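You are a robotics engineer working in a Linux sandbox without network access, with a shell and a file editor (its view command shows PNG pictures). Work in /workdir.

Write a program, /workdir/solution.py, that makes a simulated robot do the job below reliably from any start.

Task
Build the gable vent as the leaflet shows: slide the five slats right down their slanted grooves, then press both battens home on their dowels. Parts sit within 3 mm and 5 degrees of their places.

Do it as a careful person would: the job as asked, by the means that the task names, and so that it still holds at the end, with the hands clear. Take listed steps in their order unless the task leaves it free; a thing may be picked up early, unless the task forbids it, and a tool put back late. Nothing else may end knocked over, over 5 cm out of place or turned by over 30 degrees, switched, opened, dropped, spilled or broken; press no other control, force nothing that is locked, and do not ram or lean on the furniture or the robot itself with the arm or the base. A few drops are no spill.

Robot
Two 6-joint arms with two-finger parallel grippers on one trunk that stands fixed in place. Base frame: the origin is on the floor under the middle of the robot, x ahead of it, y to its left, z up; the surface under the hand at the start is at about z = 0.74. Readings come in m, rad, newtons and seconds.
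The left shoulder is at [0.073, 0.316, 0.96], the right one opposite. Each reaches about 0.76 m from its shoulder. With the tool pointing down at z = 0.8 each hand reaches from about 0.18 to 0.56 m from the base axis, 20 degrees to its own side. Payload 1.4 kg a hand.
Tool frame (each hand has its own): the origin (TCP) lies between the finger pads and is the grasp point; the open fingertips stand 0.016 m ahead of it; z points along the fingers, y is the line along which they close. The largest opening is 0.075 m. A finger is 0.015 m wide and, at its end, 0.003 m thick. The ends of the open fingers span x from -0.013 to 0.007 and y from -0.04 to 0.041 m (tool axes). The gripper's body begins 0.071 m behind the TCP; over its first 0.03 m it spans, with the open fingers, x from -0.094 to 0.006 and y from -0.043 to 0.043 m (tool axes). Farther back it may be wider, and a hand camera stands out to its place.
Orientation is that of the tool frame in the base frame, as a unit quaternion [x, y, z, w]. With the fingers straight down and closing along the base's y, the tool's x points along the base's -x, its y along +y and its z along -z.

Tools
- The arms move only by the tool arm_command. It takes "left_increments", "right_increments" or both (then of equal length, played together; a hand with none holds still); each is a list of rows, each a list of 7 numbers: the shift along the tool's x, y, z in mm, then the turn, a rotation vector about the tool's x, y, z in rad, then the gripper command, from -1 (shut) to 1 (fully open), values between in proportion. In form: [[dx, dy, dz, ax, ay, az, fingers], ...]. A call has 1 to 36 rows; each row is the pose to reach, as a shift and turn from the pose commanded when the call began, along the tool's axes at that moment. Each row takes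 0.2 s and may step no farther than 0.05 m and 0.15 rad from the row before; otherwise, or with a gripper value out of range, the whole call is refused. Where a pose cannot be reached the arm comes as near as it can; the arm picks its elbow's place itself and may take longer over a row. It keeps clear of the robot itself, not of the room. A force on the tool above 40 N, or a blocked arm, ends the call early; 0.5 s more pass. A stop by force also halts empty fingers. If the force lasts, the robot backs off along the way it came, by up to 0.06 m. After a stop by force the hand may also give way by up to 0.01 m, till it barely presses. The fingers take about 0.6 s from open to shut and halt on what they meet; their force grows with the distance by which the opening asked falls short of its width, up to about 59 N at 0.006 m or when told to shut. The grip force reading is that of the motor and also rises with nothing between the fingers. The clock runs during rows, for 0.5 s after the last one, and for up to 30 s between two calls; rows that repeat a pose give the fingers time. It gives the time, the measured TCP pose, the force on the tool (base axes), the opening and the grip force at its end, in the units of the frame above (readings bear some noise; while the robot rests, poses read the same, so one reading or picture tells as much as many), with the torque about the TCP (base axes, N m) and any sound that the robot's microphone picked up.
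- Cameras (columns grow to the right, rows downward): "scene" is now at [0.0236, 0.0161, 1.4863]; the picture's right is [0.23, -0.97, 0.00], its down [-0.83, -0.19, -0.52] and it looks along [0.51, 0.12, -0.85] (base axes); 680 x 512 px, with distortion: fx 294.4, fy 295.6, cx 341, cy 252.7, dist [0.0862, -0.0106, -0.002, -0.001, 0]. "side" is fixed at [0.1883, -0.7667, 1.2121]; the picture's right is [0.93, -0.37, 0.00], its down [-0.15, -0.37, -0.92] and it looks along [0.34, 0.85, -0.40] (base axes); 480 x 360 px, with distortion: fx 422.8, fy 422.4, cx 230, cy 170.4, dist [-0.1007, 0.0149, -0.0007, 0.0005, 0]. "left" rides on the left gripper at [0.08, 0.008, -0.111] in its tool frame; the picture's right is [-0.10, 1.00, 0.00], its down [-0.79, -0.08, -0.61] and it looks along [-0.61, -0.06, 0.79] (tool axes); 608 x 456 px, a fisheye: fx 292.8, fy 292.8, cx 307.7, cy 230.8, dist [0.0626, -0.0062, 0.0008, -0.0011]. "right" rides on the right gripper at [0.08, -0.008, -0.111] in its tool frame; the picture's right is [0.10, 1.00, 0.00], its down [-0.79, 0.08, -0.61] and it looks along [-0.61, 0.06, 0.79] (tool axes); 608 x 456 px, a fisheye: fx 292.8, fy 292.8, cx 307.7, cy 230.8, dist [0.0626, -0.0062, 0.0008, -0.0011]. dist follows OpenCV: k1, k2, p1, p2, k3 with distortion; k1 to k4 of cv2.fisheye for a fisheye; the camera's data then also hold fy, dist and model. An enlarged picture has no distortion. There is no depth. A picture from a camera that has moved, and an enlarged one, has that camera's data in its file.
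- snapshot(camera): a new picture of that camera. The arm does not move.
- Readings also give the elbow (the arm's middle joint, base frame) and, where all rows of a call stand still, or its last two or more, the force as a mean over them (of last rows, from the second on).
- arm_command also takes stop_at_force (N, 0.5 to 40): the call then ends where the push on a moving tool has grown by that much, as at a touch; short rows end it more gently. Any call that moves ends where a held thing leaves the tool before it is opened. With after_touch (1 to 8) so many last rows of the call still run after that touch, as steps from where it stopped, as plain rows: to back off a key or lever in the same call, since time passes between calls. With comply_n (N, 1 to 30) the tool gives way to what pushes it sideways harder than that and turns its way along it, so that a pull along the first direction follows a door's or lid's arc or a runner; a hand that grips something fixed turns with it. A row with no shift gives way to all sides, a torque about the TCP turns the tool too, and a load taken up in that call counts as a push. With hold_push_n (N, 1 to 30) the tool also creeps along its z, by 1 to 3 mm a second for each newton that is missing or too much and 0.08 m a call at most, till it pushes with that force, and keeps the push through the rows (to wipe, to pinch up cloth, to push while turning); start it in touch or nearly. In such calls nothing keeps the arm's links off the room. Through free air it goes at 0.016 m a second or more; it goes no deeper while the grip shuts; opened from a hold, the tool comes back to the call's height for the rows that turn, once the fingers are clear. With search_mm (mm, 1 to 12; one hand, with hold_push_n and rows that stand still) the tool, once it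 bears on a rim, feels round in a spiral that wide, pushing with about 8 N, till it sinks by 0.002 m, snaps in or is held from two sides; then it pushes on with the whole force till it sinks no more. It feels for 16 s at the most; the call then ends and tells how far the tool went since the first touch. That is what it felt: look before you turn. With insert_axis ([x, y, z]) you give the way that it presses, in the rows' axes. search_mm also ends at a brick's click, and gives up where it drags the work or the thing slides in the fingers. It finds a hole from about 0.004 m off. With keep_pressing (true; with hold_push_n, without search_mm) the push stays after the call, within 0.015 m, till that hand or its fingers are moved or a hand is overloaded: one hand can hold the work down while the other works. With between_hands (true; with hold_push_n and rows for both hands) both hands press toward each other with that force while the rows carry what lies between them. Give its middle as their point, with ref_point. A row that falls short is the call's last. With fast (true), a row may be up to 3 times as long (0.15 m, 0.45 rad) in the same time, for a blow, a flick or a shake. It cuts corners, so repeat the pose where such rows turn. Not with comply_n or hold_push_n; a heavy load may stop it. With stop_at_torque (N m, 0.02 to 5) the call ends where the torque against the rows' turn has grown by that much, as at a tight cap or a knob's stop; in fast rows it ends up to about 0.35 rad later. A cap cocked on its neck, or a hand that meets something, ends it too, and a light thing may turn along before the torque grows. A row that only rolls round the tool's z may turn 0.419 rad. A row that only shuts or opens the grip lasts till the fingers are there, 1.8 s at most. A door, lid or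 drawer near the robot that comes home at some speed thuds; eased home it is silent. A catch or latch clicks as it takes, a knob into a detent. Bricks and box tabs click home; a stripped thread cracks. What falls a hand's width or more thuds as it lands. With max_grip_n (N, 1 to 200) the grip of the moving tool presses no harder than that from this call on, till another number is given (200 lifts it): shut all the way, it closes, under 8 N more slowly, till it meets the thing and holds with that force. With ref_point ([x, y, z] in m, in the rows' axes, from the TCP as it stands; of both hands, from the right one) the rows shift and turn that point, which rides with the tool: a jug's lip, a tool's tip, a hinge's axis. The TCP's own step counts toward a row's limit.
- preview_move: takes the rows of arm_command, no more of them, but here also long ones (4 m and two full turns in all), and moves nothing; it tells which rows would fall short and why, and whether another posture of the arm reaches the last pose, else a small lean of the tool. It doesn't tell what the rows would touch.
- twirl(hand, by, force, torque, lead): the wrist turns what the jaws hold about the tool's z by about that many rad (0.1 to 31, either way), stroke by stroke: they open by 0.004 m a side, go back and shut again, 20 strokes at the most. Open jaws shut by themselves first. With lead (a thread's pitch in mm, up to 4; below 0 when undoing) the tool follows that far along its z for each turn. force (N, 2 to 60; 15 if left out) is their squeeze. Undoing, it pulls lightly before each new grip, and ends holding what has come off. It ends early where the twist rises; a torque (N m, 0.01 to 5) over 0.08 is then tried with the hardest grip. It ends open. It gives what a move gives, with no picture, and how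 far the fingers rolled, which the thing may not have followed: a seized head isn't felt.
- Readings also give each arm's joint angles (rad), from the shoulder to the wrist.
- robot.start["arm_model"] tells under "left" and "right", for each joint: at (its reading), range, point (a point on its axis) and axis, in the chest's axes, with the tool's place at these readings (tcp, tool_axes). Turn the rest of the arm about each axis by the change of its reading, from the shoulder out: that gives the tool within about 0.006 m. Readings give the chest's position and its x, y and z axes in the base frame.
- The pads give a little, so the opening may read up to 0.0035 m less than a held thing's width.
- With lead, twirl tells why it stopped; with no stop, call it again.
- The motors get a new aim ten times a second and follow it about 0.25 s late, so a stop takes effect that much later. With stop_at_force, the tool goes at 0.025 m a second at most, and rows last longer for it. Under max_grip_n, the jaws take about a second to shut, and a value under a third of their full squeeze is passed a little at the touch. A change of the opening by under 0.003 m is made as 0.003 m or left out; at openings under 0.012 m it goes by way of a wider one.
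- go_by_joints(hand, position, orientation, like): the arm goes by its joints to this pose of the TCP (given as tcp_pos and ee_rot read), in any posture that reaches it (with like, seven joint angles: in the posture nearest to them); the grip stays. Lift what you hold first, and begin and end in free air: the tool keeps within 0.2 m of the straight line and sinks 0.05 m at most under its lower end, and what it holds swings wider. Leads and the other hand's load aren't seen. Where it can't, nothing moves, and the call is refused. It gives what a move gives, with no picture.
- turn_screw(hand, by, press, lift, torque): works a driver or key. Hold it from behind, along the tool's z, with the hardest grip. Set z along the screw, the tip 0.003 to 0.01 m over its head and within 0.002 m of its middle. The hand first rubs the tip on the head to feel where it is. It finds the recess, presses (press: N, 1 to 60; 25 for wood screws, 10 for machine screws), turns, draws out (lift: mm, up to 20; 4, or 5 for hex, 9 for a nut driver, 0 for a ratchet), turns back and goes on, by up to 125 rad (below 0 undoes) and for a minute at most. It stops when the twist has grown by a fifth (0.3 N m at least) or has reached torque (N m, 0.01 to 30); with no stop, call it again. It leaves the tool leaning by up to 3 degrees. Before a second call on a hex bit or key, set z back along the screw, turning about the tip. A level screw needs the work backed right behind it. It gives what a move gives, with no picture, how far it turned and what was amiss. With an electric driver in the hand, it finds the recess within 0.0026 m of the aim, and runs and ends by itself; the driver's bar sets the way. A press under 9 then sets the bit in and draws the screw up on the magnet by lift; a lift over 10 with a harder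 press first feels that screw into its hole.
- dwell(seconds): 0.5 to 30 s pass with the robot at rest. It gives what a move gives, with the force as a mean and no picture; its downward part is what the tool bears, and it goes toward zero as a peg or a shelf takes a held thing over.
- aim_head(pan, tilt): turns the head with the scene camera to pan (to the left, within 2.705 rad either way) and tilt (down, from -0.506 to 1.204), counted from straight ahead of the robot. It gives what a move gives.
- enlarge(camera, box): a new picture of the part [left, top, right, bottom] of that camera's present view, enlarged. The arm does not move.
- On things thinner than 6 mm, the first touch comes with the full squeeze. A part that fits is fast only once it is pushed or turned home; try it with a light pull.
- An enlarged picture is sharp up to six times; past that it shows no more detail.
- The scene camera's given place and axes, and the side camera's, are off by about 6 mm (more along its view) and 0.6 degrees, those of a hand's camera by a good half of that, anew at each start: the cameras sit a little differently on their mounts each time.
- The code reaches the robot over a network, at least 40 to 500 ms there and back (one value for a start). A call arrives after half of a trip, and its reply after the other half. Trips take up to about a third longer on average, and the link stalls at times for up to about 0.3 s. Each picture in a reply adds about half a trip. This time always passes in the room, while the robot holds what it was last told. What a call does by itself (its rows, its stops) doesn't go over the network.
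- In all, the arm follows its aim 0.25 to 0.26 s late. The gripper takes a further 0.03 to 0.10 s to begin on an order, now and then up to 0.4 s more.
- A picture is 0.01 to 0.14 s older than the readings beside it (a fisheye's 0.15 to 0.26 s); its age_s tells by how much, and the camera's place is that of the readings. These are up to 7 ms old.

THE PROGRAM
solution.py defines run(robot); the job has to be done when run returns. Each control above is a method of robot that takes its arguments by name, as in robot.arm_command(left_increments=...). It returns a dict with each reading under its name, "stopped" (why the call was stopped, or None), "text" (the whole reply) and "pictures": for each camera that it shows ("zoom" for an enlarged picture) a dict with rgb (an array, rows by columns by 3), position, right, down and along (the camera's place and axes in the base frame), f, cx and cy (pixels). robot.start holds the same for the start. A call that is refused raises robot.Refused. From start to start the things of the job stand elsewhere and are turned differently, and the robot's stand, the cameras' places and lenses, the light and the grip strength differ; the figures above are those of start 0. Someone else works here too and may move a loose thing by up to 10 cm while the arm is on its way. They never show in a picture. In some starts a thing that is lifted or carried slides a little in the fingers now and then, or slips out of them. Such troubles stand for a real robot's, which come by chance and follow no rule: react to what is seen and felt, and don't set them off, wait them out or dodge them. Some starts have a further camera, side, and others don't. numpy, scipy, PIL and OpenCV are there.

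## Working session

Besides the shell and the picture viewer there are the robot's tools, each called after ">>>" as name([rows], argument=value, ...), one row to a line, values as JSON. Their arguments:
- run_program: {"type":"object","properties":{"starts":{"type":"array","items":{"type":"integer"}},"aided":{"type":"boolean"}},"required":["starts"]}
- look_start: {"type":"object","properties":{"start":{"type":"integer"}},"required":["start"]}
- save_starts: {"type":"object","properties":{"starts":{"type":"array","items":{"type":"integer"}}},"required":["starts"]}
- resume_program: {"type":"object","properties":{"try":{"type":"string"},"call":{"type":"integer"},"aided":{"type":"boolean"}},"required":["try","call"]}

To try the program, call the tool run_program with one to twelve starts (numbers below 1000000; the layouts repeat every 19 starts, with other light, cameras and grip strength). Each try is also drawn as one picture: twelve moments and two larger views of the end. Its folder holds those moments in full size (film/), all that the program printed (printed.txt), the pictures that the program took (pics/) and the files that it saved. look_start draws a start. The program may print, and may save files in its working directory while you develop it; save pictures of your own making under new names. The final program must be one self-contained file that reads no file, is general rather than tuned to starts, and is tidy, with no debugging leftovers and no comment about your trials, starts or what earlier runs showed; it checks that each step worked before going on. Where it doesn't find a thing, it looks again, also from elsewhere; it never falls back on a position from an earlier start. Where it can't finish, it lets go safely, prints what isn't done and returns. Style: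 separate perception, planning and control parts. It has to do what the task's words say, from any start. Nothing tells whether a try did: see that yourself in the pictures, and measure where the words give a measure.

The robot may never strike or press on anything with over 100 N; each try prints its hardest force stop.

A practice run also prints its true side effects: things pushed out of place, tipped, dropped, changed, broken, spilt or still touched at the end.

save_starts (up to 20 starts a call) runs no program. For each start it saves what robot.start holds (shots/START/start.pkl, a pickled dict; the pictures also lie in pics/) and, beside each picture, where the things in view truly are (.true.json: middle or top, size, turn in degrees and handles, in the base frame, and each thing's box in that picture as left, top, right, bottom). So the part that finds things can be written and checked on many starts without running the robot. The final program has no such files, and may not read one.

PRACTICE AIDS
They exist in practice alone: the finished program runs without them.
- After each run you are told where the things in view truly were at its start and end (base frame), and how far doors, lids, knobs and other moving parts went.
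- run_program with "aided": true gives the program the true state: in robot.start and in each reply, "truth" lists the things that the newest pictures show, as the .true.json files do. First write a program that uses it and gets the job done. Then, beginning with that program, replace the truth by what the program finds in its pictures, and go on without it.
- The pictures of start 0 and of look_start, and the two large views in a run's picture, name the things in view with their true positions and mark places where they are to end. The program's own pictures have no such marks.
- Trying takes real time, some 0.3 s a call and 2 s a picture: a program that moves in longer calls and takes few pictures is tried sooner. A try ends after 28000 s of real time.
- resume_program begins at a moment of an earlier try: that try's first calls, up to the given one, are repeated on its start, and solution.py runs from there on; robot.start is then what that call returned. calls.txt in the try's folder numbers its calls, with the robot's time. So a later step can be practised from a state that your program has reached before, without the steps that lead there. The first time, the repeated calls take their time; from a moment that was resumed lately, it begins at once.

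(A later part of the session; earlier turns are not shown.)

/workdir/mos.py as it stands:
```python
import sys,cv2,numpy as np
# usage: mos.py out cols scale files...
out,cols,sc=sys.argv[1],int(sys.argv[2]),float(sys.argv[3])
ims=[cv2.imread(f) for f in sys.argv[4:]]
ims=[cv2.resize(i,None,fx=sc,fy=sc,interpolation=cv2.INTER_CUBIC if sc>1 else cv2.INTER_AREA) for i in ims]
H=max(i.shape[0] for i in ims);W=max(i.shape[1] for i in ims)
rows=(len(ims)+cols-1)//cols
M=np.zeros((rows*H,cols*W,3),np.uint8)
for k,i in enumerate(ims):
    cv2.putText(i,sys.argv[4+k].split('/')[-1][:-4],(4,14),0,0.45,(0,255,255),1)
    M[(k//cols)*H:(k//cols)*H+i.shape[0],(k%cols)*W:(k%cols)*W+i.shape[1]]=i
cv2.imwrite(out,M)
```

```bash
cd /workdir && cat src/j_job.py src/zdev.py; cat brief.sh show.sh dev.py
```

```text
# =============================================================================
# The job
# =============================================================================

class Job:
    """Keeps track of what is left to do and picks the next step from the state of things."""

    PATIENCE = 16   # steps, good or bad, that one part may take

    def __init__(self, robot):
        self.rig = Rig(robot)
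        self.bench = Bench(self.rig)
        self.space = Space(self.bench)
        self.planner = Planner(self.space)
        self.skills = Skills(self.rig, self.bench, self.space)
        self.grooves = list(reversed(range(GROOVES)))   # the empty ones, in the leaflet's order
        self.stiles = [-1, 1]
        self.check = None   # makes sure of the part that was fitted last
        self.rack_shift = 0.0
        self.calibrated = False

    def prepare(self):
        for arm in self.rig.arms:
            arm.travel([arm.calibration.joints(self.space.aside(arm))])
        self.bench.aim_head()
        self.bench.measure_front()
        self.bench.survey()
        note('front', self.bench.front, self.bench.found); truths('frame', 'rack', 'batten')

    def search(self):
        """Looks for what is missing with the hand cameras, from place to place over the bench."""
        bench = self.bench
        for y in (0.1, 0.4, -0.1, -0.4):
            arm = self.rig.left if y > 0 else self.rig.right
            self.skills.look_from(arm, np.array([bench.front + 0.22, y, BENCH_Z]), (-0.6, 0, 1), 0.38)
            pictures = bench.look([arm], learn=False).pictures
            for root in bench.missing():
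                bench.find(root, pictures, also=[] if bench.found else [arm.hand])
            self.skills.step_aside(arm)
            if not bench.missing():
                return
        raise Setback('not all parts are to be found')

    def calibrate(self):
        """Lets each hand camera see the parts from a few places, which shows how its arm truly stands."""
        bench = self.bench
        for arm, things in ((self.rig.left, [bench.frame, bench.rack]), (self.rig.right, [bench.frame, bench.battens[0]])):
            for thing in things:
                self.skills.look_from(arm, thing.pose[:3, 3], unit(arm.model.base - thing.pose[:3, 3]) * 0.7 + AXES[2], 0.33)
                if not bench.find(thing, bench.look([arm]).pictures, 0.13):
                    raise Setback('a thing is not where it was')
        self.calibrated = True

    def step(self):
        if self.bench.missing():
            return self.search()
        if not self.calibrated:
            return self.calibrate()
        if self.check is not None:
            return self.check()
        free = [arm for arm in self.rig.arms if arm.load is None]
        move = self.planner.frame_move(free, self.grooves, self.stiles, thrifty=self.rack_shift == 0 and len(free) == 2)
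        if move is not None:
            self.skills.move_frame(*move)
            note('frame', self.bench.frame); truths('frame')
        elif self.grooves:
            self.fit_slat(self.grooves[0]) if self.rig.left.load else self.fetch_slat(self.grooves[0])
        else:
            batten, stile = self.planner.next_batten(self.stiles)
            self.fit_batten(stile) if self.rig.right.load else self.fetch_batten(batten, stile)

    def fetch_slat(self, groove):
        slats = self.bench.riders(self.bench.rack)
        if len(slats) == 1 and self.rack_shift < -25 * MM:
            distance = -self.rack_shift
        else:
            distance = -self.planner.rack_pull(groove)
        if distance:
            handle, hold = self.planner.rack_handle(distance)
            self.rack_shift += self.skills.slide_rack(handle, hold, distance)
            note('rack', distance, self.rack_shift, self.bench.rack); truths('rack')
            return
        hold, cost = self.planner.slat_hold(slats[-1].pose, groove)
        note('take slat', cost, md(to_vector(hold)))
        self.skills.take(self.rig.left, slats[-1], hold, SLAT_SIZE, 95 * MM, [(slats[-1], IN_SLOT)])

    def fit_slat(self, groove):
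        slat = self.rig.left.load
        end, _ = cheapest(EITHER_END, self.planner.slat_fitting(self.bench.frame.pose[None], groove)[0, 0])
        try:
            self.skills.insert_slat(groove, end)
        finally:
            if slat.base is self.bench.frame:
                self.grooves.remove(groove)
                self.check = functools.partial(self.check_slat, slat, groove)

    def check_slat(self, slat, groove):
        measure = functools.partial(self.skills.heights, slat, slat_seat(groove), SLAT_SIZE[0] / 2, IN_GROOVE)
        heights = measure()
        seated(groove)
        if heights.max() > 2.8 * MM:
            self.skills.push_slat(groove, heights)
            if measure().max() > 4 * MM:
                raise Setback('a slat sticks in its grooves')
        self.check = None

    def fetch_batten(self, batten, stile):
        hold, cost = self.planner.batten_hold(batten, stile)
        note('take batten', cost, md(to_vector(hold)))
        self.skills.take(self.rig.right, batten, hold, BATTEN_SIZE, 100 * MM)

    def fit_batten(self, stile):
        batten, snaps = self.rig.right.load, self.rig.snaps
        end, _ = cheapest(EITHER_END, self.planner.batten_fitting(self.bench.frame.pose[None], stile)[0, 0])
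        try:
            self.skills.place_batten(stile, end)
        finally:
            if batten.base is self.bench.frame:
                self.stiles.remove(stile)
                self.check = functools.partial(self.check_batten, batten, stile, snaps)

    def check_batten(self, batten, stile, snaps):
        heights = self.skills.heights(batten, batten_seat(stile), DOWEL_Y, ON_DOWELS)
        truths('batten')
        if heights.max() < (3.5 if self.rig.snaps > snaps else 1.0) * MM:
            self.check = None
        else:
            self.skills.push_batten(stile, heights)

    def recover(self):
        """Gets the hands clear and takes stock."""
        for arm in self.rig.arms:
            if arm.has_dropped():
                self.bench.lose(arm)
            if arm.load is None and arm.opening < arm.gap:
                arm.open(arm.gap + 18 * MM)
            self.skills.withdraw(arm)
        for arm in self.rig.arms:
            self.skills.step_aside(arm)
        self.bench.survey()

    def left_to_do(self):
        return len(self.grooves) + len(self.stiles) + (self.check is not None)

    def do(self):
        self.prepare()
        steps, fewest, upset = 0, self.left_to_do(), False
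        while self.left_to_do() and steps < self.PATIENCE:
            try:
                self.recover() if upset else self.step()
                upset = False
            except Setback as setback:
                note('SETBACK', setback)
                self.space.setbacks, upset = self.space.setbacks + 1, True
            steps += 1
            if self.left_to_do() < fewest:
                steps, fewest, self.space.setbacks = 0, self.left_to_do(), 0
        for arm in self.rig.arms:
            self.skills.step_aside(arm)
        if self.left_to_do():
            print(f'Not done: {len(self.grooves)} slats and {len(self.stiles)} battens are not fitted.')


def run(robot):
    Job(robot).do()

# ---- development only
import pickle,time as _time
_f=open('out.txt','w');_n=[0];_B=[None];_T=[{}]
np.set_printoptions(precision=1,suppress=True,linewidth=200,sign=' ')
def _name(b):
    B=_B[0]
    if b is B.frame: return 'frame'
    if b is B.rack: return 'rack'
    if b in B.slats: return 'slat%d'%B.slats.index(b)
    if b in B.battens: return 'batten%d'%B.battens.index(b)
    return 'est'
def md(v): return np.r_[v[:3]*1000,v[3:]/DEG]
def _fmt(a):
    if isinstance(a,Body): return _name(a)+'@'+_fmt(a.pose)
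    if isinstance(a,np.ndarray) and a.shape==(4,4): return '(%.0f,%.0f,%.0f|%.1f)'%(*(a[:3,3]*1000),yaw_of(a)/DEG)
    if isinstance(a,(float,np.floating)): return '%.3g'%a
    if isinstance(a,(list,tuple)): return '['+' '.join(map(_fmt,a))+']'
    return str(a)
def note(*a): _f.write('#%d '%_n[0]+' '.join(map(_fmt,a))+'\n');_f.flush()
def overlay(scene,pic,S=1.5):
    im=cv2.resize(np.clip(pic.rgb[...,::-1],0,255).astype('u1'),None,fx=S,fy=S,interpolation=cv2.INTER_CUBIC)
    for o in scene.outlines(None,[pic]):
        o.measure(2)
        for p,a in zip(o.pixels,o.agreement()):
            cv2.circle(im,tuple((((p+.5)*S-.5)*16).astype(int)),12,(0,255,0) if a>.5 else (255,0,255),-1,cv2.LINE_AA,4)
    return im
def watch(scene,arms,placed,estimates):
    B=_B[0]
    s=' '.join('%s:%s'%(_name(e),'/'.join('%.2f(%d)'%scene.support(B.riders(e),[p]) for p in scene.pictures)) for e in estimates if B.riders(e))
    note('look',*['%s%s%s'%(a.side[0],'' if a in placed else '?',md(to_vector(inverse(a.hand.prior)@a.pose))) for a in arms],s)
    ims=[overlay(scene,p) for p in scene.pictures];H=min(i.shape[0] for i in ims)
    cv2.imwrite('look%03d.jpg'%_n[0],np.hstack([i[:H] for i in ims]),[cv2.IMWRITE_JPEG_QUALITY,88])
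_call=Rig.call
def _logged(self,control,**k):
    r=_call(self,control,**k);_n[0]+=1
    if 'truth' in r: _T[0]=r['truth']
    heard=[l for l in r['text'].split('\n') if 'heard' in l or 'short' in l]
    if control=='preview_move' and not heard: return r
    if r.get('stopped') or heard: note('  !',control,r.get('stopped'),*heard)
    if 'hold_push_n' in k: note('  press',r['text'].split('time_s')[0][:600].replace('\n',' '),r['right_ft_force'],r['left_ft_force'])
    return r
Rig.call=_logged
_init=Bench.__init__
def _init2(self,rig): _B[0]=self;_init(self,rig)
Bench.__init__=_init2
def truths(*names):
    for t in _T[0]:
        if any(n in t['name'] for n in names): note('   truth',t['name'],str(t['centre']),t['yaw'],t['tilt'])
def seated(k):
    fr=[t for t in _T[0] if t['name']=='vent frame']
    if not fr: return
    F=flat(*fr[0]['centre'][:2],FRAME_TOP,fr[0]['yaw']*DEG)@slat_seat(k)
    c=[(apply(inverse(F),t['centre'])*1000,t['tilt']) for t in _T[0] if t['name']=='cedar slat']
    if c: note('   truth seat',*min(c,key=lambda x:np.linalg.norm(x[0])))
_recover=Job.recover
def _recover2(self,*a,**k):
    r=self.rig.robot;self.rig.robot=None;w=self.bench.wide_view;self.bench.wide_view=None
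    class P(pickle._Pickler):
        def persistent_id(s,o): return ('cls',o.__name__) if isinstance(o,type) and o.__name__ in globals() and globals()[o.__name__] is o and o.__module__==Job.__module__ else None
    try: P(open('state%03d.pkl'%_n[0],'wb'),2).dump(self)
    except Exception as e: note('pickle failed',e)
    self.rig.robot=r;self.bench.wide_view=w
    return _recover(self,*a,**k)
Job.recover=_recover2
_watch=watch
def watch(scene,arms,placed,estimates):
    _watch(scene,arms,placed,estimates)
    B=_B[0]
    with open('scenes.pkl','ab') as f:
        pickle.dump(dict(n=_n[0],cams=[(a.side,p.camera.pose,a.pose,a.reading,a.gap) for a,p in zip(arms,scene.pictures)],
          bodies=[(_name(b),b.pose,None if b.base is None else 'hand' if B.is_held(b) else _name(b.base)) for b in scene.bodies],
          screens=[(e.pose,s.corners) for e,s in scene.pictures[0].screens]),f)
#!/bin/bash
# brief.sh run prefix: only the unusual lines of every start
for d in /workdir/runs/$1*; do echo "== $(basename $d) calls $(wc -l < $d/calls.txt) refused $(grep -c preview_move $d/out.txt) moves $(grep -c ' frame frame' $d/out.txt) rack $(grep -cE '^#[0-9]+ rack ' $d/out.txt) h: $(grep -E '^#[0-9]+ heights' $d/out.txt | sed 's/.*\[//;s/\].*//' | awk '{printf "%s ", ($1>$2?$1:$2)}') press: $(grep -E '^#[0-9]+ press' $d/out.txt | awk -F'[][]' '{split($2,a," ");printf "%s ",a[3]}') entries $(grep -c entered $d/out.txt)"; grep -E "SETBACK|  ! arm|Traceback" $d/out.txt | grep -v "None heard: snap" | cut -c1-${2:-140} | head -${3:-6}; tail -3 $d/printed.txt 2>/dev/null | cut -c1-200; done
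#!/bin/bash
# show.sh run [from call] [width]: condensed log
f=$(ls -d /workdir/runs/$1* | tail -1)/out.txt
grep -v -E "^#[0-9]+ (look|    glide|align)|preview_move" $f | awk -v n=${2:-0} '{c=substr($1,2)+0; if(c>=n)print}' | cut -c1-${3:-150} | head -${4:-60}
import os,json,pickle,glob,time
os.environ['OMP_NUM_THREADS']='1';os.environ['OPENBLAS_NUM_THREADS']='1'
_src=''.join(open(f).read() for f in sorted(glob.glob('/workdir/src/[a-z]_*.py')))
open('/workdir/lib.py','w').write(_src)
from lib import *
np.set_printoptions(precision=2,suppress=True,linewidth=200)
def truth(s):
    T={}
    for f in glob.glob(f'shots/{s}/pics/*.true.json'):
        for t in json.load(open(f))['things']: T[(t['name'],tuple(t['centre']))]=t
    return [t for k,t in sorted(T.items())]
def tp(t): return flat(*t['centre'],t['yaw']*DEG)
def load(f):
    d=json.load(open(f[:-4]+'.json'));d['rgb']=cv2.imread(f)[...,::-1];return d
def draw(scene,pic,S=2,bodies=None):
    im=cv2.resize(np.clip(pic.rgb[...,::-1],0,255).astype('u1'),None,fx=S,fy=S,interpolation=cv2.INTER_CUBIC)
    for o in scene.outlines(bodies,[pic]):
        o.measure(2)
        for p,a in zip(o.pixels,o.agreement()):
            cv2.circle(im,tuple((((p+.5)*S-.5)*16).astype(int)),int(10*S),(0,255,0) if a>.5 else (255,0,255),-1,cv2.LINE_AA,4)
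    return im
def tile(ims,cols,out='v/a.png'):
    H=max(i.shape[0] for i in ims);W=max(i.shape[1] for i in ims);rows=(len(ims)+cols-1)//cols
    M=np.zeros((rows*H,cols*W,3),np.uint8)
    for k,i in enumerate(ims): M[(k//cols)*H:(k//cols)*H+i.shape[0],(k%cols)*W:(k%cols)*W+i.shape[1]]=i
    cv2.imwrite(out,M)
def mmdeg(v): return np.r_[v[:3]*1000,v[3:]/DEG]
def rpose(r,s): return pose(Rotation.from_quat(r[s+'_ee_rot']).as_matrix(),r[s+'_tcp_pos'])
import lib
lib.note=lambda *a:None;lib.truths=lambda *a:None;lib.watch=lambda *a:None
def state(f):
    class U(pickle._Unpickler):
        def persistent_load(s,p): return getattr(lib,p[1])
        def load_newobj(s):
            args=s.stack.pop();cls=s.stack.pop();s.append(cls.__new__(cls,*args))
    return U(open(f,'rb')).load()
def f(a): return '(%.0f,%.0f,%.0f|%.0f)'%(*(a[:3,3]*1000),yaw_of(a)/DEG)
```

```bash
cd /workdir && cat src/c_vision.py src/d_kin.py
```

```text
# =============================================================================
# Perception: fitting the parts' edges to pictures
# =============================================================================

DIRECTIONS = 16


class Estimate:
    """A pose with its uncertainty: spreads of shift and turn along its own axes, 0 where it is known.
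    It may ride on another estimate, its base; `local` is then given in the axes of that one."""

    def __init__(self, local, spread=(0,) * 6, base=None):
        self.base, self.local = base, local.copy()
        self.loosen(spread)

    @property
    def pose(self):
        return self.local if self.base is None else self.base.pose @ self.local

    def loosen(self, spread):
        self.prior, self.spread = self.local.copy(), np.array(spread, float)
        self.free, self.doubt = np.flatnonzero(self.spread), self.spread
        return self

    def attach(self, base):
        """Rides on another base from now on, without moving."""
        self.local, self.base = self.pose if base is None else inverse(base.pose) @ self.pose, base
        return self.loosen(self.spread)

    def rides_on(self, other):
        return self is other or (self.base is not None and self.base.rides_on(other))

    def deviation(self):
        return to_vector(inverse(self.prior) @ self.local)[self.free] / self.spread[self.free]

    def nudge(self, steps):
        vector = np.zeros(6)
        vector[self.free] = steps * self.spread[self.free]
        self.local = self.local @ from_vector(vector)

    def motion(self, points):
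        """How points that ride on this pose move for one spread of each free direction: N x 3 x free."""
        place = self.pose
        axes, arms = place[:3, :3].T, points - place[:3, 3]
        columns = [np.broadcast_to(axes[i], points.shape) if i < 3 else np.cross(axes[i - 3], arms) for i in self.free]
        return np.stack(columns, -1) * self.spread[self.free]


def spreads(distance, angle):
    return (distance,) * 3 + (angle,) * 3


def on_bench(distance, angle):
    return distance, distance, 0, 0, 0, angle


class Body(Estimate):
    def __init__(self, shape, local, spread=(0,) * 6, base=None):
        super().__init__(local, spread, base)
        self.shape = shape


def smoothstep(value, low, high):
    return np.clip((value - low) / (high - low), 0, 1)


def woodiness(rgb):
    """0 to 1 for each pixel: warmer than the picture's greys, or burnt out."""
    red, blue = rgb[..., 0], rgb[..., 2]
    warmth = (red - blue) / (red + blue + 12)
    lit = warmth[(red + blue > 120) & (red < 250)]
    neutral = np.clip(np.percentile(lit, 15), -0.2, 0.2) if lit.size > 500 else 0.0
    return np.maximum(smoothstep(warmth - neutral, 0.10, 0.26), smoothstep(red, 246, 253))


def darkness(rgb):
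    return 1 - smoothstep(rgb.max(-1), 70, 130)


def reported_place(data):
    return pose(Rotation.from_matrix(np.c_[data['right'], data['down'], data['along']]).as_matrix(), data['position'])


class Picture:
    """One picture with its lens. `screens` are (estimate, solid) pairs of the robot that may block the view."""

    def __init__(self, data, camera, screens=(), matter=woodiness):
        self.camera, self.screens = camera, list(screens)
        self.focal = np.array([data['f'], data.get('fy', data['f'])])
        self.centre = np.array([data['cx'], data['cy']])
        self.model, self.dist = data.get('model'), data.get('dist')
        self.rgb = cv2.GaussianBlur(np.asarray(data['rgb'], np.float32), (0, 0), 0.6)
        self.size = np.array(self.rgb.shape[1::-1])
        self.planes = np.dstack([self.rgb, matter(self.rgb)])
        self._maps = {}

    def project(self, points):
        """Pixels of points given in the camera's axes."""
        x, y, z = np.moveaxis(points, -1, 0)
        if self.model == 'fisheye':
            radius = np.maximum(np.hypot(x, y), 1e-9)
            angle = np.minimum(np.arctan2(radius, z), 1.5)
            scale = angle * np.polyval([*self.dist[3::-1], 1], angle ** 2) / radius
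            return np.stack([x * scale, y * scale], -1) * self.focal + self.centre
        x, y = x / np.maximum(z, 1e-3), y / np.maximum(z, 1e-3)
        if self.model is not None:
            k1, k2, p1, p2, k3 = self.dist
            r2 = np.minimum(x * x + y * y, 4.0)
            scale = 1 + r2 * (k1 + r2 * (k2 + r2 * k3))
            x, y = (x * scale + 2 * p1 * x * y + p2 * (r2 + 2 * x * x),
                    y * scale + p1 * (r2 + 2 * y * y) + 2 * p2 * x * y)
        return np.stack([x, y], -1) * self.focal + self.centre

    def pixels(self, points):
        return self.project(apply(inverse(self.camera.pose), points))

    def shows(self, pixels, border=5):
        inside = np.all((pixels > border) & (pixels < self.size - 1 - border), -1)
        if self.model == 'fisheye':
            inside &= np.linalg.norm(pixels - self.centre, axis=-1) < 1.1 * self.focal[0]
        return inside

    def sample(self, pixels):
        pixels = pixels.astype(np.float32)
        return cv2.remap(self.planes, pixels[..., 0], pixels[..., 1], cv2.INTER_LINEAR, borderMode=cv2.BORDER_REPLICATE)

    def edge_maps(self, blur):
        """For each direction, how well a wooden edge that faces that way is seen within about `blur` pixels."""
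        if 0 not in self._maps:
            self._maps[0] = direction_maps(self.planes)
        if blur not in self._maps:
            self._maps[blur] = widened(self._maps[0], blur)
        return self._maps[blur]


def edge_strength(inner, outer, further_in, further_out):
    """0 to 1: a step in colour with wood on its inner side and something else, or darker wood, outside."""
    step = outer[..., :3] - inner[..., :3]
    contrast = np.sqrt((step ** 2).sum(-1)) / ((inner[..., 0] + outer[..., 0]) / 2 + 50)
    toward_brighter_wood = further_out[..., 3] * (step[..., 0] > 0)
    return contrast ** 2 / (contrast ** 2 + 0.16 ** 2) * (0.1 + 0.9 * further_in[..., 3]) * (1 - 0.45 * toward_brighter_wood)


def direction_maps(planes):
    """For each direction, the strength of straight edges that face that way, at half the size."""
    small = cv2.resize(planes, None, fx=0.5, fy=0.5, interpolation=cv2.INTER_AREA)

    def moved(image, angle, across, along=0.0):
        offset = turn('z', angle)[:2, :2] @ (across, along)
        return cv2.warpAffine(image, np.c_[np.eye(2), -offset], small.shape[1::-1], borderMode=cv2.BORDER_REPLICATE)

    maps = []
    for angle in np.arange(DIRECTIONS) * 2 * np.pi / DIRECTIONS:
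        inner, outer = moved(small, angle, -1), moved(small, angle, 1)
        strength = edge_strength(inner, outer, inner, outer)
        maps.append(np.minimum(np.minimum(moved(strength, angle, 0, -2), moved(strength, angle, 0, 2)), strength))
    return np.array(maps)


def widened(maps, blur):
    reach = 2 * int(blur / 4) + 1
    disc = cv2.getStructuringElement(cv2.MORPH_ELLIPSE, (reach, reach))
    return np.array([cv2.GaussianBlur(cv2.dilate(layer, disc), (0, 0), blur / 3) for layer in maps])


def direction_index(vectors):
    return np.round(np.arctan2(vectors[:, 1], vectors[:, 0]) / (2 * np.pi) * DIRECTIONS).astype(int) % DIRECTIONS


class Outline:
    """The edges of one body that one picture should show."""

    def __init__(self, picture, body, bodies):
        self.picture, self.body = picture, body
        eye = picture.camera.pose[:3, 3]
        samples = body.shape.samples
        points = apply(body.pose, samples[:, :3])
        tangent, face1, face2 = (samples[:, i:i + 3] @ body.pose[:3, :3].T for i in (3, 6, 9))
        sight = unit(points - eye)
        facing1, facing2 = -(face1 * sight).sum(1), -(face2 * sight).sum(1)
        crease = (facing1 > 0.04) & (facing2 > 0.04)
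        lighter = np.maximum(face1[:, 2], 0) - np.maximum(face2[:, 2], 0)
        keep = np.where(crease, np.abs(lighter) > 0.4, np.maximum(facing1, facing2) > 0.04)
        # On a bevel the edge is seen at the outer border of a silhouette and near the dark border of a crease.
        on_face2 = np.where(crease, np.where(lighter > 0, 0.75, 0.25), (facing1 > facing2) == (facing1 + facing2 > 0))
        on_face2 = on_face2[:, None]
        points = points - samples[:, 12:13] * (on_face2 * face1 + (1 - on_face2) * face2)
        outward = np.where(crease[:, None], (face2 - face1) * np.sign(lighter)[:, None], face1 + face2)
        pixels = picture.pixels(points)
        keep &= picture.shows(pixels) & ((points - eye) @ picture.camera.pose[:3, 2] > 0.02)
        keep &= np.abs((tangent * sight).sum(1)) < 0.97
        index = np.flatnonzero(keep)
        blockers = [(b.pose, s, -1.5 * MM if b is body else -0.3 * MM) for b in bodies for s in b.shape.solids]
        blockers += [(e.pose, s, 2 * MM) for e, s in picture.screens]
        for place, solid, margin in blockers if len(index) else ():
            back = inverse(place)
            index = index[~solid.hides(apply(back, eye), apply(back, points[index]), margin)]
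        self.points, self.pixels = points[index], pixels[index]
        # Points of one edge share their errors, so a long edge counts for less than its length.
        edge = samples[index, 14].astype(int)
        self.trust = samples[index, 13] / np.sqrt(np.bincount(edge)[edge])
        self.lens = np.stack([picture.pixels(self.points + 0.1 * MM * axis) - self.pixels for axis in AXES], -1) / (0.1 * MM)
        self.along = unit(np.einsum('nij,nj->ni', self.lens, tangent[index]))
        self.across = self.along[:, ::-1] * (1, -1)
        self.across *= np.where(np.einsum('ni,nij,nj->n', self.across, self.lens, outward[index]) < 0, -1, 1)[:, None]

    def flow(self, estimate):
        """Pixels moved for one spread of each free direction of an estimate: N x 2 x free."""
        sign = int(self.body.rides_on(estimate)) - int(self.picture.camera.rides_on(estimate))
        return sign * self.lens @ estimate.motion(self.points)

    def measure(self, reach):
        """Finds the nearest good edge across each point: sets its `offset` in pixels and its `strength`."""
        steps = np.arange(-2 * reach - 5, 2 * reach + 6) / 2
        line = self.pixels[:, None] + steps[None, :, None] * self.across[:, None]
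        profile = sum(self.picture.sample(line + side * self.along[:, None]) for side in (-1.5, 0, 1.5)) / 3
        strength = edge_strength(profile[:, 2:-6], profile[:, 6:-2], profile[:, :-8], profile[:, 8:])
        slope = np.linalg.norm(profile[:, 6:-2, :3] - profile[:, 2:-6, :3], axis=-1)
        before, at, after = slope[:, :-2], slope[:, 1:-1], slope[:, 2:]
        steps, strength = steps[5:-5], strength[:, 1:-1] * ((at >= before) & (at > after))
        best = np.argmax(strength * np.sqrt(at) * np.exp(-0.5 * (steps / (0.7 * reach)) ** 2), 1)
        pick = np.arange(len(best)), best
        curve = np.minimum(before[pick] - 2 * at[pick] + after[pick], -1e-6)
        self.offset = steps[best] + np.clip(0.25 * (before[pick] - after[pick]) / curve, -0.25, 0.25)
        self.strength = strength[pick]
        return self

    def agreement(self):
        return smoothstep(self.strength, 0.08, 0.4) * np.exp(-0.5 * (self.offset / 1.2) ** 2)


class Scene:
    """Pictures and bodies whose poses are estimated together."""

    def __init__(self, pictures, bodies):
        self.pictures, self.bodies = list(pictures), list(bodies)

    def outlines(self, bodies=None, pictures=None):
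        found = [Outline(picture, body, self.bodies) for picture in pictures or self.pictures
                 for body in bodies or self.bodies if len(body.shape.samples)]
        return [outline for outline in found if len(outline.points)]

    def support(self, bodies=None, pictures=None):
        """The share of the expected edges that the pictures bear out, and how much was expected."""
        outlines = [outline.measure(2) for outline in self.outlines(bodies, pictures)]
        expected = sum(outline.trust.sum() for outline in outlines)
        return sum(outline.trust @ outline.agreement() for outline in outlines) / max(expected, 1), expected

    def refine(self, estimates, bodies=None, pictures=None, reaches=(5, 4, 3, 2, 2)):
        """Robust least squares on the distances between expected and seen edges."""
        estimates = [estimate for estimate in estimates if len(estimate.free)]
        bounds = np.cumsum([0] + [len(estimate.free) for estimate in estimates])
        for reach in reaches:
            outlines = [outline.measure(reach) for outline in self.outlines(bodies, pictures)]
            if not outlines or not estimates:
                return
            slopes = np.vstack([np.hstack([np.einsum('ni,nij->nj', o.across, o.flow(e)) for e in estimates])
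                                for o in outlines])
            offsets = np.concatenate([o.offset for o in outlines])
            weights = 4 * np.concatenate([o.strength * o.trust for o in outlines])
            deviation = np.concatenate([estimate.deviation() for estimate in estimates])
            step = np.zeros(bounds[-1])
            for scale in (0.6 * reach, 0.4 * reach, 0.3 * reach):
                weighted = slopes.T * (weights / (1 + ((offsets - slopes @ step) / scale) ** 2))
                information = weighted @ slopes + np.eye(len(step))
                step = np.linalg.solve(information, weighted @ offsets - deviation)
            covariance = np.linalg.inv(information)
            for estimate, low, high in zip(estimates, bounds, bounds[1:]):
                estimate.nudge(step[low:high])
                estimate.doubt = np.zeros(6)
                estimate.doubt[estimate.free] = np.sqrt(np.diag(covariance))[low:high] * estimate.spread[estimate.free]

    def search(self, estimate, bodies=None, pictures=None):
        """Seeks one estimate within its whole spread with a swarm of guesses, then refines the best of them."""
        random = np.random.default_rng(0)
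        outlines = [outline for outline in self.outlines(bodies, pictures) if outline.flow(estimate).any()]
        if not outlines:
            return
        thin = max(1, sum(len(o.points) for o in outlines) // 250)
        pieces = [(o.picture, o.pixels[::thin], o.flow(estimate)[::thin], o.trust[::thin], direction_index(o.across[::thin]))
                  for o in outlines]
        total = sum(piece[3].sum() for piece in pieces)
        deviation = estimate.deviation()

        def merit(guesses, blur):
            result = -0.003 * ((guesses + deviation) ** 2).sum(1)
            for picture, pixels, flow, trust, direction in pieces:
                maps = picture.edge_maps(blur)
                moved = (pixels.ravel() + guesses @ flow.reshape(-1, flow.shape[2]).T).reshape(len(guesses), -1, 2)
                cells = np.clip((moved / 2 + 0.25).astype(int), 0, np.array(maps.shape[:0:-1]) - 1)
                result = result + maps[direction, cells[..., 1], cells[..., 0]] @ trust / total
            return result

        flows = np.vstack([piece[2].reshape(-1, len(deviation)) for piece in pieces])
        metric = 2 * flows.T @ flows / len(flows)
        guesses = np.vstack([np.zeros(len(deviation)), random.normal(size=(3000, len(deviation))) * 1.2 - deviation])
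        for blur, kept in ((12, 80), (12, 60), (6, 50), (6, 40), (6, 30), (3, 20), (3, 12), (3, 4)):
            ranked = guesses[np.argsort(-merit(guesses, blur))[:400]]
            leaders = distinct(ranked, metric, blur / 2 if kept > 4 else 3, kept)
            scatter = np.linalg.cholesky(np.linalg.inv(metric / (blur / 3) ** 2 + 2 * np.eye(len(metric))))
            offspring = np.repeat(leaders, 1600 // len(leaders), 0)
            guesses = np.vstack([leaders, offspring + random.normal(size=offspring.shape) @ scatter.T])
        start, results = estimate.local, []
        for leader in leaders:
            estimate.local = start
            estimate.nudge(leader)
            self.refine([estimate], bodies, pictures, reaches=(6, 4, 2))
            results.append((self.support(bodies, pictures)[0] - 0.003 * (estimate.deviation() ** 2).sum(), estimate.local))
        estimate.local = max(results, key=lambda result: result[0])[1]


def distinct(ranked, metric, distance, count):
    """The first `count` of the ranked vectors that lie at least `distance` apart."""
    kept = []
    while len(ranked) and len(kept) < count:
        kept.append(ranked[0])
        gaps = ranked - ranked[0]
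        ranked = ranked[np.einsum('ni,ij,nj->n', gaps, metric, gaps) > distance ** 2]
    return np.array(kept)



class PlanView:
    """The edges that pictures show in one level plane, as seen from straight above."""

    CELL = 2.5 * MM

    def __init__(self, pictures, height, low, high, known):
        self.low = np.array(low)
        xs, ys = (np.arange(a - self.CELL / 4, b, self.CELL / 2) for a, b in zip(low, high))
        grid = np.stack(np.meshgrid(xs[:len(xs) // 2 * 2], ys[:len(ys) // 2 * 2], [height]), -1)[:, :, 0]
        best, seen = 0.0, False
        for picture in pictures:
            pixels = picture.pixels(grid)
            visible = picture.shows(pixels[::2, ::2]) & ~self._explained(picture, pixels[::2, ::2], known)
            best = np.maximum(best, direction_maps(picture.sample(pixels)) * visible)
            seen = seen | visible
        self.maps = widened(np.maximum(best, 0.15 * ~seen).astype(np.float32), 5)

    @staticmethod
    def _explained(picture, pixels, known):
        """Where the picture shows bodies that are known already."""
        covered = np.zeros(picture.size[::-1], np.uint8)
        for body in known:
            for solid in body.shape.solids:
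                hull = picture.pixels(apply(body.pose, solid.rim))
                cv2.fillConvexPoly(covered, cv2.convexHull(np.clip(hull, -9999, 9999).astype(np.int32)), 1)
        pixels = pixels.astype(np.float32)
        return cv2.remap(cv2.dilate(covered, np.ones((3, 3))), pixels[..., 0], pixels[..., 1], cv2.INTER_NEAREST) > 0

    def matches(self, points, outward, count):
        """The best (x, y, yaw) for an outline that looks much the same after half a turn."""
        pad = int(np.hypot(*np.abs(points).max(0)) / self.CELL) + 2
        padded = np.pad(self.maps, ((0, 0), (pad, pad), (pad, pad)))
        rows, columns = self.maps.shape[1:]
        yaws = np.arange(0, 180, 3) * DEG
        scores = np.zeros((len(yaws), (rows + 1) // 2, (columns + 1) // 2), np.float32)
        for score, rotation in zip(scores, turn('z', yaws)[:, :2, :2]):
            cells = np.round(points @ rotation.T / self.CELL).astype(int) + pad
            for (column, row), direction in zip(cells, direction_index(outward @ rotation.T)):
                score += padded[direction, row:row + rows:2, column:column + columns:2]
        found = []
        for _ in range(count):
            k, row, column = np.unravel_index(np.argmax(scores), scores.shape)
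            found.append((*(self.low + 2 * self.CELL * np.array([column, row])), yaws[k]))
            scores[np.abs(wrap(yaws - yaws[k], np.pi)) < 10 * DEG, max(row - 3, 0):row + 4, max(column - 3, 0):column + 4] = 0
        return found


def top_outline(root, bodies):
    """The topmost level edges of bodies: their middle as a level pose, and their points and outward directions."""
    level = flat(*root.pose[:3, 3], yaw_of(root.pose))
    rows = []
    for body in bodies:
        place, samples = inverse(level) @ body.pose, body.shape.samples
        face1, face2 = (samples[:, i:i + 3] @ place[:3, :3].T for i in (6, 9))
        outward = np.where(face1[:, 2:] > 0.9, face2, face1)
        rows.append(np.c_[apply(place, samples[:, :3]), outward[:, :2]][np.maximum(face1[:, 2], face2[:, 2]) > 0.9])
    rows = np.vstack(rows)
    rows = rows[np.abs(rows[:, 2] - np.percentile(rows[:, 2], 50, method='lower')) < 4 * MM]
    middle = (rows[:, :3].min(0) + rows[:, :3].max(0)) / 2
    rows = rows[np.linspace(0, len(rows) - 1, 90).astype(int)]
    return level @ shift(*middle), rows[:, :2] - middle[:2], rows[:, 3:]


# =============================================================================
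# The arms' kinematics
# =============================================================================

class ArmModel:
    """Closed-form kinematics of one arm (base yaw, three pitch joints, wrist yaw, roll) for one pose or a stack."""

    SHOULDER_OFFSET, UPPER, FORE = 0.02, 0.264, (0.245, 0.06)
    WRIST, TOOL, CRANK = 0.074, 0.1663, 0.044
    LEAST_BEND = 0.3

    def __init__(self, side, start):
        data = start['arm_model'][side]
        self.sign = 1.0 if side == 'right' else -1.0
        self.base = np.array(start['chest position']) + [*data['point'][0][:2], 0.0]
        self.limits = np.delete(np.array(data['range']), 2, axis=0)
        self.straight = np.arctan2(self.FORE[1], self.FORE[0])
        self.limits[2, 0] = self.straight + self.LEAST_BEND

    def links(self, joints):
        """Poses of the shoulder, elbow, wrist pitch joint, wrist yaw joint and tool."""
        q = np.moveaxis(joints, -1, 0)
        shoulder = shift(*self.base) @ turn('z', self.sign * q[0]) @ shift(self.SHOULDER_OFFSET) @ turn('y', q[1])
        elbow = shoulder @ shift(z=self.UPPER) @ turn('y', q[2] - np.pi / 2)
        wrist = elbow @ shift(self.FORE[0], 0, self.FORE[1]) @ turn('y', q[3] - np.pi / 2)
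        hand = wrist @ shift(z=-self.WRIST) @ turn('x', -self.sign * (q[4] - np.pi / 2))
        tool = hand @ turn('z', -self.sign * q[5]) @ turn('y', np.pi) @ shift(self.CRANK, 0, self.TOOL)
        return shoulder, elbow, wrist, hand, tool

    def tool(self, joints):
        return self.links(joints)[-1]

    def joints(self, tool):
        """Joint angles for a tool pose. Beyond the arm's reach the elbow comes out bent backward."""
        x, y, z = np.moveaxis((tool @ shift(-self.CRANK, 0, -self.TOOL))[..., :3, 3] - self.base, -1, 0)
        heading = np.arctan2(y, x)
        local = turn('z', -heading) @ tool
        pitch = np.arctan2(-local[..., 0, 2], -local[..., 2, 2])
        swing = np.arcsin(np.clip(local[..., 1, 2], -1, 1))
        rest = turn('x', -swing) @ turn('y', -pitch) @ local
        roll = np.arctan2(-rest[..., 0, 1], rest[..., 1, 1])
        out = np.hypot(x, y) - self.SHOULDER_OFFSET + self.WRIST * np.sin(pitch)
        up = z + self.WRIST * np.cos(pitch)
        fore = np.hypot(*self.FORE)
        cosine = (out ** 2 + up ** 2 - self.UPPER ** 2 - fore ** 2) / (2 * self.UPPER * fore)
        bend = np.arccos(np.clip(cosine, -1, 1)) - np.maximum(cosine - 1, 0)
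        lean = np.arctan2(out, up) - np.arctan2(fore * np.sin(bend), self.UPPER + fore * np.cos(bend))
        elbow = bend + self.straight
        return np.stack([self.sign * heading, lean, elbow, wrap(pitch + np.pi - lean - elbow),
                         np.pi / 2 - self.sign * swing, -self.sign * roll], -1)

    def room(self, joints):
        """The least angle left to a joint's limit; below 0 where the pose can't be taken."""
        return np.minimum(joints - self.limits[:, 0], self.limits[:, 1] - joints).min(-1)


class Calibration:
    """Where the tool truly is for given joint readings. Learns the errors of the joints' zeros,
    of the arm's foot and of the tool's seat from the places at which the hand camera finds itself."""

    PRIOR = np.r_[np.array([0.7, 1.2, 2.0, 2.5, 1.2, 2.5]) * DEG, 4 * MM, 4 * MM, 2 * MM, spreads(2 * MM, 0.4 * DEG)]
    SCATTER = np.array(spreads(1.3 * MM, 0.22 * DEG))
    WIDEST = np.array(spreads(9 * MM, 2.7 * DEG))

    def __init__(self, model):
        self.model, self.sightings = model, []
        self.errors, self.covariance = np.zeros(15), np.eye(15)

    def tool(self, joints, errors=None):
        errors = (self.errors if errors is None else errors) * self.PRIOR
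        return shift(*errors[6:9]) @ self.model.tool(joints + errors[:6]) @ from_vector(errors[9:])

    def links(self, joints):
        errors = self.errors * self.PRIOR
        return [shift(*errors[6:9]) @ link for link in self.model.links(joints + errors[:6])[:3]]

    def joints(self, tool):
        errors = self.errors * self.PRIOR
        return self.model.joints(shift(*-errors[6:9]) @ tool @ inverse(from_vector(errors[9:]))) - errors[:6]

    def room(self, joints):
        """The least angle left to a limit, both as the joints read and as they truly stand."""
        return np.minimum(self.model.room(joints), self.model.room(joints + (self.errors * self.PRIOR)[:6]))

    def _slopes(self, joints):
        back = inverse(self.tool(joints))
        return np.array([to_vector(back @ self.tool(joints, self.errors + step)) for step in np.eye(15) / 100]).T * 100

    def spread(self, joints):
        slopes = self._slopes(joints)
        return np.minimum(np.sqrt(np.diag(slopes @ self.covariance @ slopes.T) + self.SCATTER ** 2), self.WIDEST)

    def learn(self, joints, seen, doubt):
        self.sightings = [s for s in self.sightings if np.abs(s[0] - joints).max() > 0.1]
        self.sightings.append((joints, seen, np.hypot(doubt, self.SCATTER)))
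        for robust in (0, 1):
            information, pull = np.eye(15), -self.errors
            for q, place, noise in self.sightings:
                slopes, miss = self._slopes(q) / noise[:, None], to_vector(inverse(self.tool(q)) @ place) / noise
                weight = 1 / (1 + robust * (miss @ miss) / 30)
                information, pull = information + weight * slopes.T @ slopes, pull + weight * slopes.T @ miss
            self.covariance = np.linalg.inv(information)
            self.errors = self.errors + self.covariance @ pull
```

```bash
cd /workdir && ls runs/023_start33 | tr '\n' ' ' | cut -c1-1500; echo; grep -v preview runs/023_start33/out.txt | awk '{c=substr($1,2)+0; if(c>=295 && c<=375)print}' | cut -c1-190 | head -70
```

```text
calls.txt film film.png look011.jpg look014.jpg look018.jpg look021.jpg look024.jpg look026.jpg look036.jpg look039.jpg look041.jpg look053.jpg look058.jpg look061.jpg look066.jpg look070.jpg look072.jpg look083.jpg look088.jpg look091.jpg look096.jpg look100.jpg look102.jpg look113.jpg look117.jpg look120.jpg look123.jpg look128.jpg look132.jpg look134.jpg look145.jpg look151.jpg look154.jpg look159.jpg look162.jpg look164.jpg look186.jpg look188.jpg look198.jpg look201.jpg look203.jpg look216.jpg look220.jpg look223.jpg look228.jpg look232.jpg look234.jpg look248.jpg look254.jpg look260.jpg look263.jpg look270.jpg look276.jpg look278.jpg look287.jpg look290.jpg look292.jpg look306.jpg look312.jpg look317.jpg look323.jpg look327.jpg look330.jpg look333.jpg look336.jpg look351.jpg look357.jpg look363.jpg look366.jpg look373.jpg out.txt pics printed.txt scenes.pkl solution.py state171.pkl state337.pkl 

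#295     glide r 8 [ 3.1 -0.8  2.3 -0.1  0.5  0.2] [ 0.8 -0.2 -1.5] room 1.02
#306 look l[-1.9 -2.  -1.2  0.7 -0.5  0.4] r[ 0.4 -0.2  0.9  0.   0.1 -0.1] batten0:0.62(46)/0.91(18) frame:0.90(152)/0.84(128)
#307     glide r 2 [ 1.2 -1.  -0.6  0.1 -0.3 -0.3] [-4.6 -4.1 -1.3] room 0.44
#308     glide r 1 [-1.5  0.7 -0.1 -0.3 -0.2  0. ] [-2.3 -1.5 -1.1] room 0.41
#309     glide r 1 [-1.   1.1 -0.3 -0.1 -0.1  0.4] [ 0.3 -1.2 -1.5] room 0.40
#310     glide r 1 [-0.1 -0.9 -0.1  0.4 -0.1 -0.1] [ 1.1  1.2  0.1] room 0.41
#312 look l[-0.   0.1  0.  -0.  -0.  -0. ] r[-0.8 -1.2  0.9  0.1  0.1  0.1] batten0:0.71(46)/0.74(21) frame:0.96(95)/0.83(129)
#312 align [-3.3 -3.  -2.1 -3.2 -1.9  0. ]
#313     glide r 1 [-0.2  0.1 -0.7 -0.2  0.3 -0.1] [ 2.   1.3  0. ] room 0.40
#314     glide r 1 [ 1.5 -0.3  1.5 -0.   0.1 -0.1] [ 0.9  0.9 -1.7] room 0.42
#315     glide r 1 [ 0.2  0.1 -0.2  0.1  0.   0.1] [-0.5 -0.7 -1.1] room 0.40
#317 look l[-0.  -0.1 -0.1  0.1 -0.   0. ] r[-0.1 -0.4 -0.4  0.  -0.1  0.1] batten0:0.67(46)/0.72(21) frame:0.93(96)/0.84(128)
#317 align [-3.1 -0.3  1.  -3.1  0.   0.4]
#318     glide r 1 [-1.7  0.7 -1.1 -0.1 -0.1  0.2] [-1.  -2.1 -1.4] room 0.38
#319     glide r 1 [ 1.4 -1.   1.7 -0.   0.  -0.4] [ 6.9  7.6 -1.3] room 0.40
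#320     glide r 1 [ 0.6 -0.1  0.2  0.2 -0.   0.3] [-1.7 -2.6 -0.9] room 0.39
#321     glide r 1 [-1.   0.4 -0.6 -0.3  0.1  0.1] [-1.3 -1.5 -1.5] room 0.38
#323 look l[-0. -0.  0. -0.  0.  0.] r[ 0.6  0.7 -0.1 -0.1  0.  -0.1] batten0:0.64(46)/0.70(21) frame:0.92(97)/0.87(122)
#323 align [-3.4  1.8  1.3 -3.4  0.7  0.9]
#324     glide r 1 [-0.7  0.1 -0.6 -0.1 -0.1 -0.2] [-1.4 -2.  -1.3] room 0.35
#325     glide r 1 [-0.1  0.6  0.1 -0.1  0.   0.1] [-2.5 -2.8 -0.9] room 0.35
#327 look l[-0.  0.  0. -0.  0.  0.] r[-0.2 -0.1 -0.3  0.  -0.  -0. ] batten0:0.61(46)/0.67(21) frame:0.92(103)/0.89(116)
#327 align [-3.1  0.1  1.  -3.1  0.7  0.2]
#328     glide r 3 [ -7.3   1.9 -17.   -0.2  -0.8   0.3] [-1.   1.4  5.2] room 0.39
#330 look l[ 0.   0.   0.1 -0.   0.  -0. ] r[-0.4  0.6 -0.5 -0.  -0.1  0. ] batten0:0.66(46)/0.74(18) frame:0.96(90)/0.88(118)
#330 entered [-1.8  1.4 14.4 -1.4  2.8 -0.6]
#330    truth cedar batten [0.453, -0.187, 0.812] 90 0
#330    truth cedar batten [0.475, 0.055, 0.82] 90 3
#331     glide r 3 [-2.   2.   0.6 -0.7 -0.3 -0.3] [ 1.5  1.7  3.8] room 0.39
#333 look l[-0. -0.  0. -0.  0.  0.] r[ 0.4  0.1  0.  -0.   0.  -0.1] batten0:0.65(46)/0.65(21) frame:0.96(90)/0.89(112)
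#333 entered [-1.8  3.4 14.6 -1.3  2.8 -0.6]
#333    truth cedar batten [0.453, -0.187, 0.812] 90 0
#333    truth cedar batten [0.477, 0.056, 0.82] 90 4
#334     glide r 3 [-1.8  1.4  0.7 -0.5 -0.6 -0.1] [ 3.2  4.3  2.9] room 0.41
#336 look l[-0.2  0.1  0.1 -0.  -0.  -0. ] r[-0.  -0.1  0.3  0.1  0.  -0. ] batten0:0.65(46)/0.65(21) frame:0.96(91)/0.90(113)
#336 entered [-1.7  2.1 14.7 -1.3  3.5 -1. ]
#336    truth cedar batten [0.453, -0.187, 0.812] 90 0
#336    truth cedar batten [0.479, 0.056, 0.82] 90 4
#337     glide r 2 [-1.2 -0.6 -0.8 -0.1 -0.5 -0. ] [-3.2 -1.7 -1.3] room 0.18
#337 SETBACK the batten did not find its dowels
#338     glide r 1 [ 0.5  0.3 -1.2  0.1  0.4  0.1] [ 5.8  5.1 -0.2] room 0.16
#344 survey rack@(464,357,787|-86.1) 0 0
#344 survey frame@(457,-64,804|-89.8) 0.95 141
#351 look l[-1.4 -0.8 -0.3  0.2 -0.5  0.3] r[ 0.7 -0.2  0.7  0.   0.  -0.1] batten0:0.85(43)/0.89(15) frame:0.89(189)/0.91(107)
#352     glide r 3 [ 2.3 -2.   1.9  0.5  0.3 -0.3] [ 1.8  1.5 -0.5] room 0.45
#353     glide r 1 [-1.7  1.8 -2.1 -0.3 -0.2 -0. ] [ 0.1 -0.5 -0.8] room 0.43
#354     glide r 1 [ 1.1 -0.6  1.6  0.2 -0.1  0. ] [ 0.8  0.1 -2.3] room 0.45
#355     glide r 1 [-0.1  0.7  0.1 -0.2 -0.1  0.2] [-0.7  0.3 -0.7] room 0.45
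#357 look l[ 0.1  0.  -0.2  0.1  0.1 -0. ] r[-0.8 -2.1  1.   0.   0.   0.2] batten0:0.77(44)/0.91(15) frame:0.87(151)/0.85(133)
#357 align [ 1.  -2.2 -0.4  1.  -1.2 -0.7]
#358     glide r 1 [-0.6 -0.4 -0.9 -0.1  0.  -0.1] [-1.1  0.1 -0.1] room 0.43
#359     glide r 1 [ 0.4  0.1 -0.5  0.1  0.3 -0.1] [-1.2 -1.3  0.4] room 0.42
#360     glide r 1 [ 1.5  0.6  0.7  0.2  0.2 -0.2] [ 0.1 -0.7 -0.5] room 0.43
#361     glide r 1 [-1.  -1.1  0.7  0.  -0.1  0.3] [-0.5  0.9 -2.1] room 0.44
#363 look l[-0.  -0.1 -0.   0.   0.   0. ] r[ 1.5  0.9  0.6 -0.  -0.1 -0.2] batten0:0.80(44)/0.89(15) frame:0.89(142)/0.85(133)
#363 align [-0.1 -0.  -1.1 -0.1  0.3 -1.7]
#364     glide r 2 [ -4.7   0.5 -12.5  -0.2  -0.4  -0. ] [ 0.5  0.2  3.6] room 0.49
#366 look l[ 0.1 -0.  -0.  -0.  -0.   0. ] r[-1.4 -0.6 -1.5  0.  -0.   0. ] batten0:0.84(44)/0.94(15) frame:0.95(111)/0.87(129)
#366 entered [ 0.3 -0.8  6.1  0.3 -1.2  4.9]
#366    truth cedar batten [0.453, -0.187, 0.812] 90 0
#366    truth cedar batten [0.453, 0.053, 0.818] 90 1
#367   ! arm_command None heard: snap
#367 press [ -0.  -0. -20.] [  0.8   2.1  17.8] 31
#371     glide r 3 [-0.6  0.6  0.4 -0.3 -0.   0.1] [ 0.5  0.1 -1.5] room 0.50
#373 look l[-0.   0.1  0.1  0.   0.  -0. ] r[-0.2 -0.3  0.9  0.   0.1  0.2] batten0:0.85(46)/0.94(24) frame:0.92(183)/0.89(162)
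#373 heights [ 0.8  0.1] 0.878 70.9
#373    truth cedar batten [0.453, -0.187, 0.812] 90 0
#373    truth cedar batten [0.453, 0.053, 0.812] 90 1
```

```bash
cd /workdir && python3 mos.py v/a.png 1 0.8 runs/023_start33/look306.jpg runs/023_start33/look330.jpg
```

```text
(no output)
```

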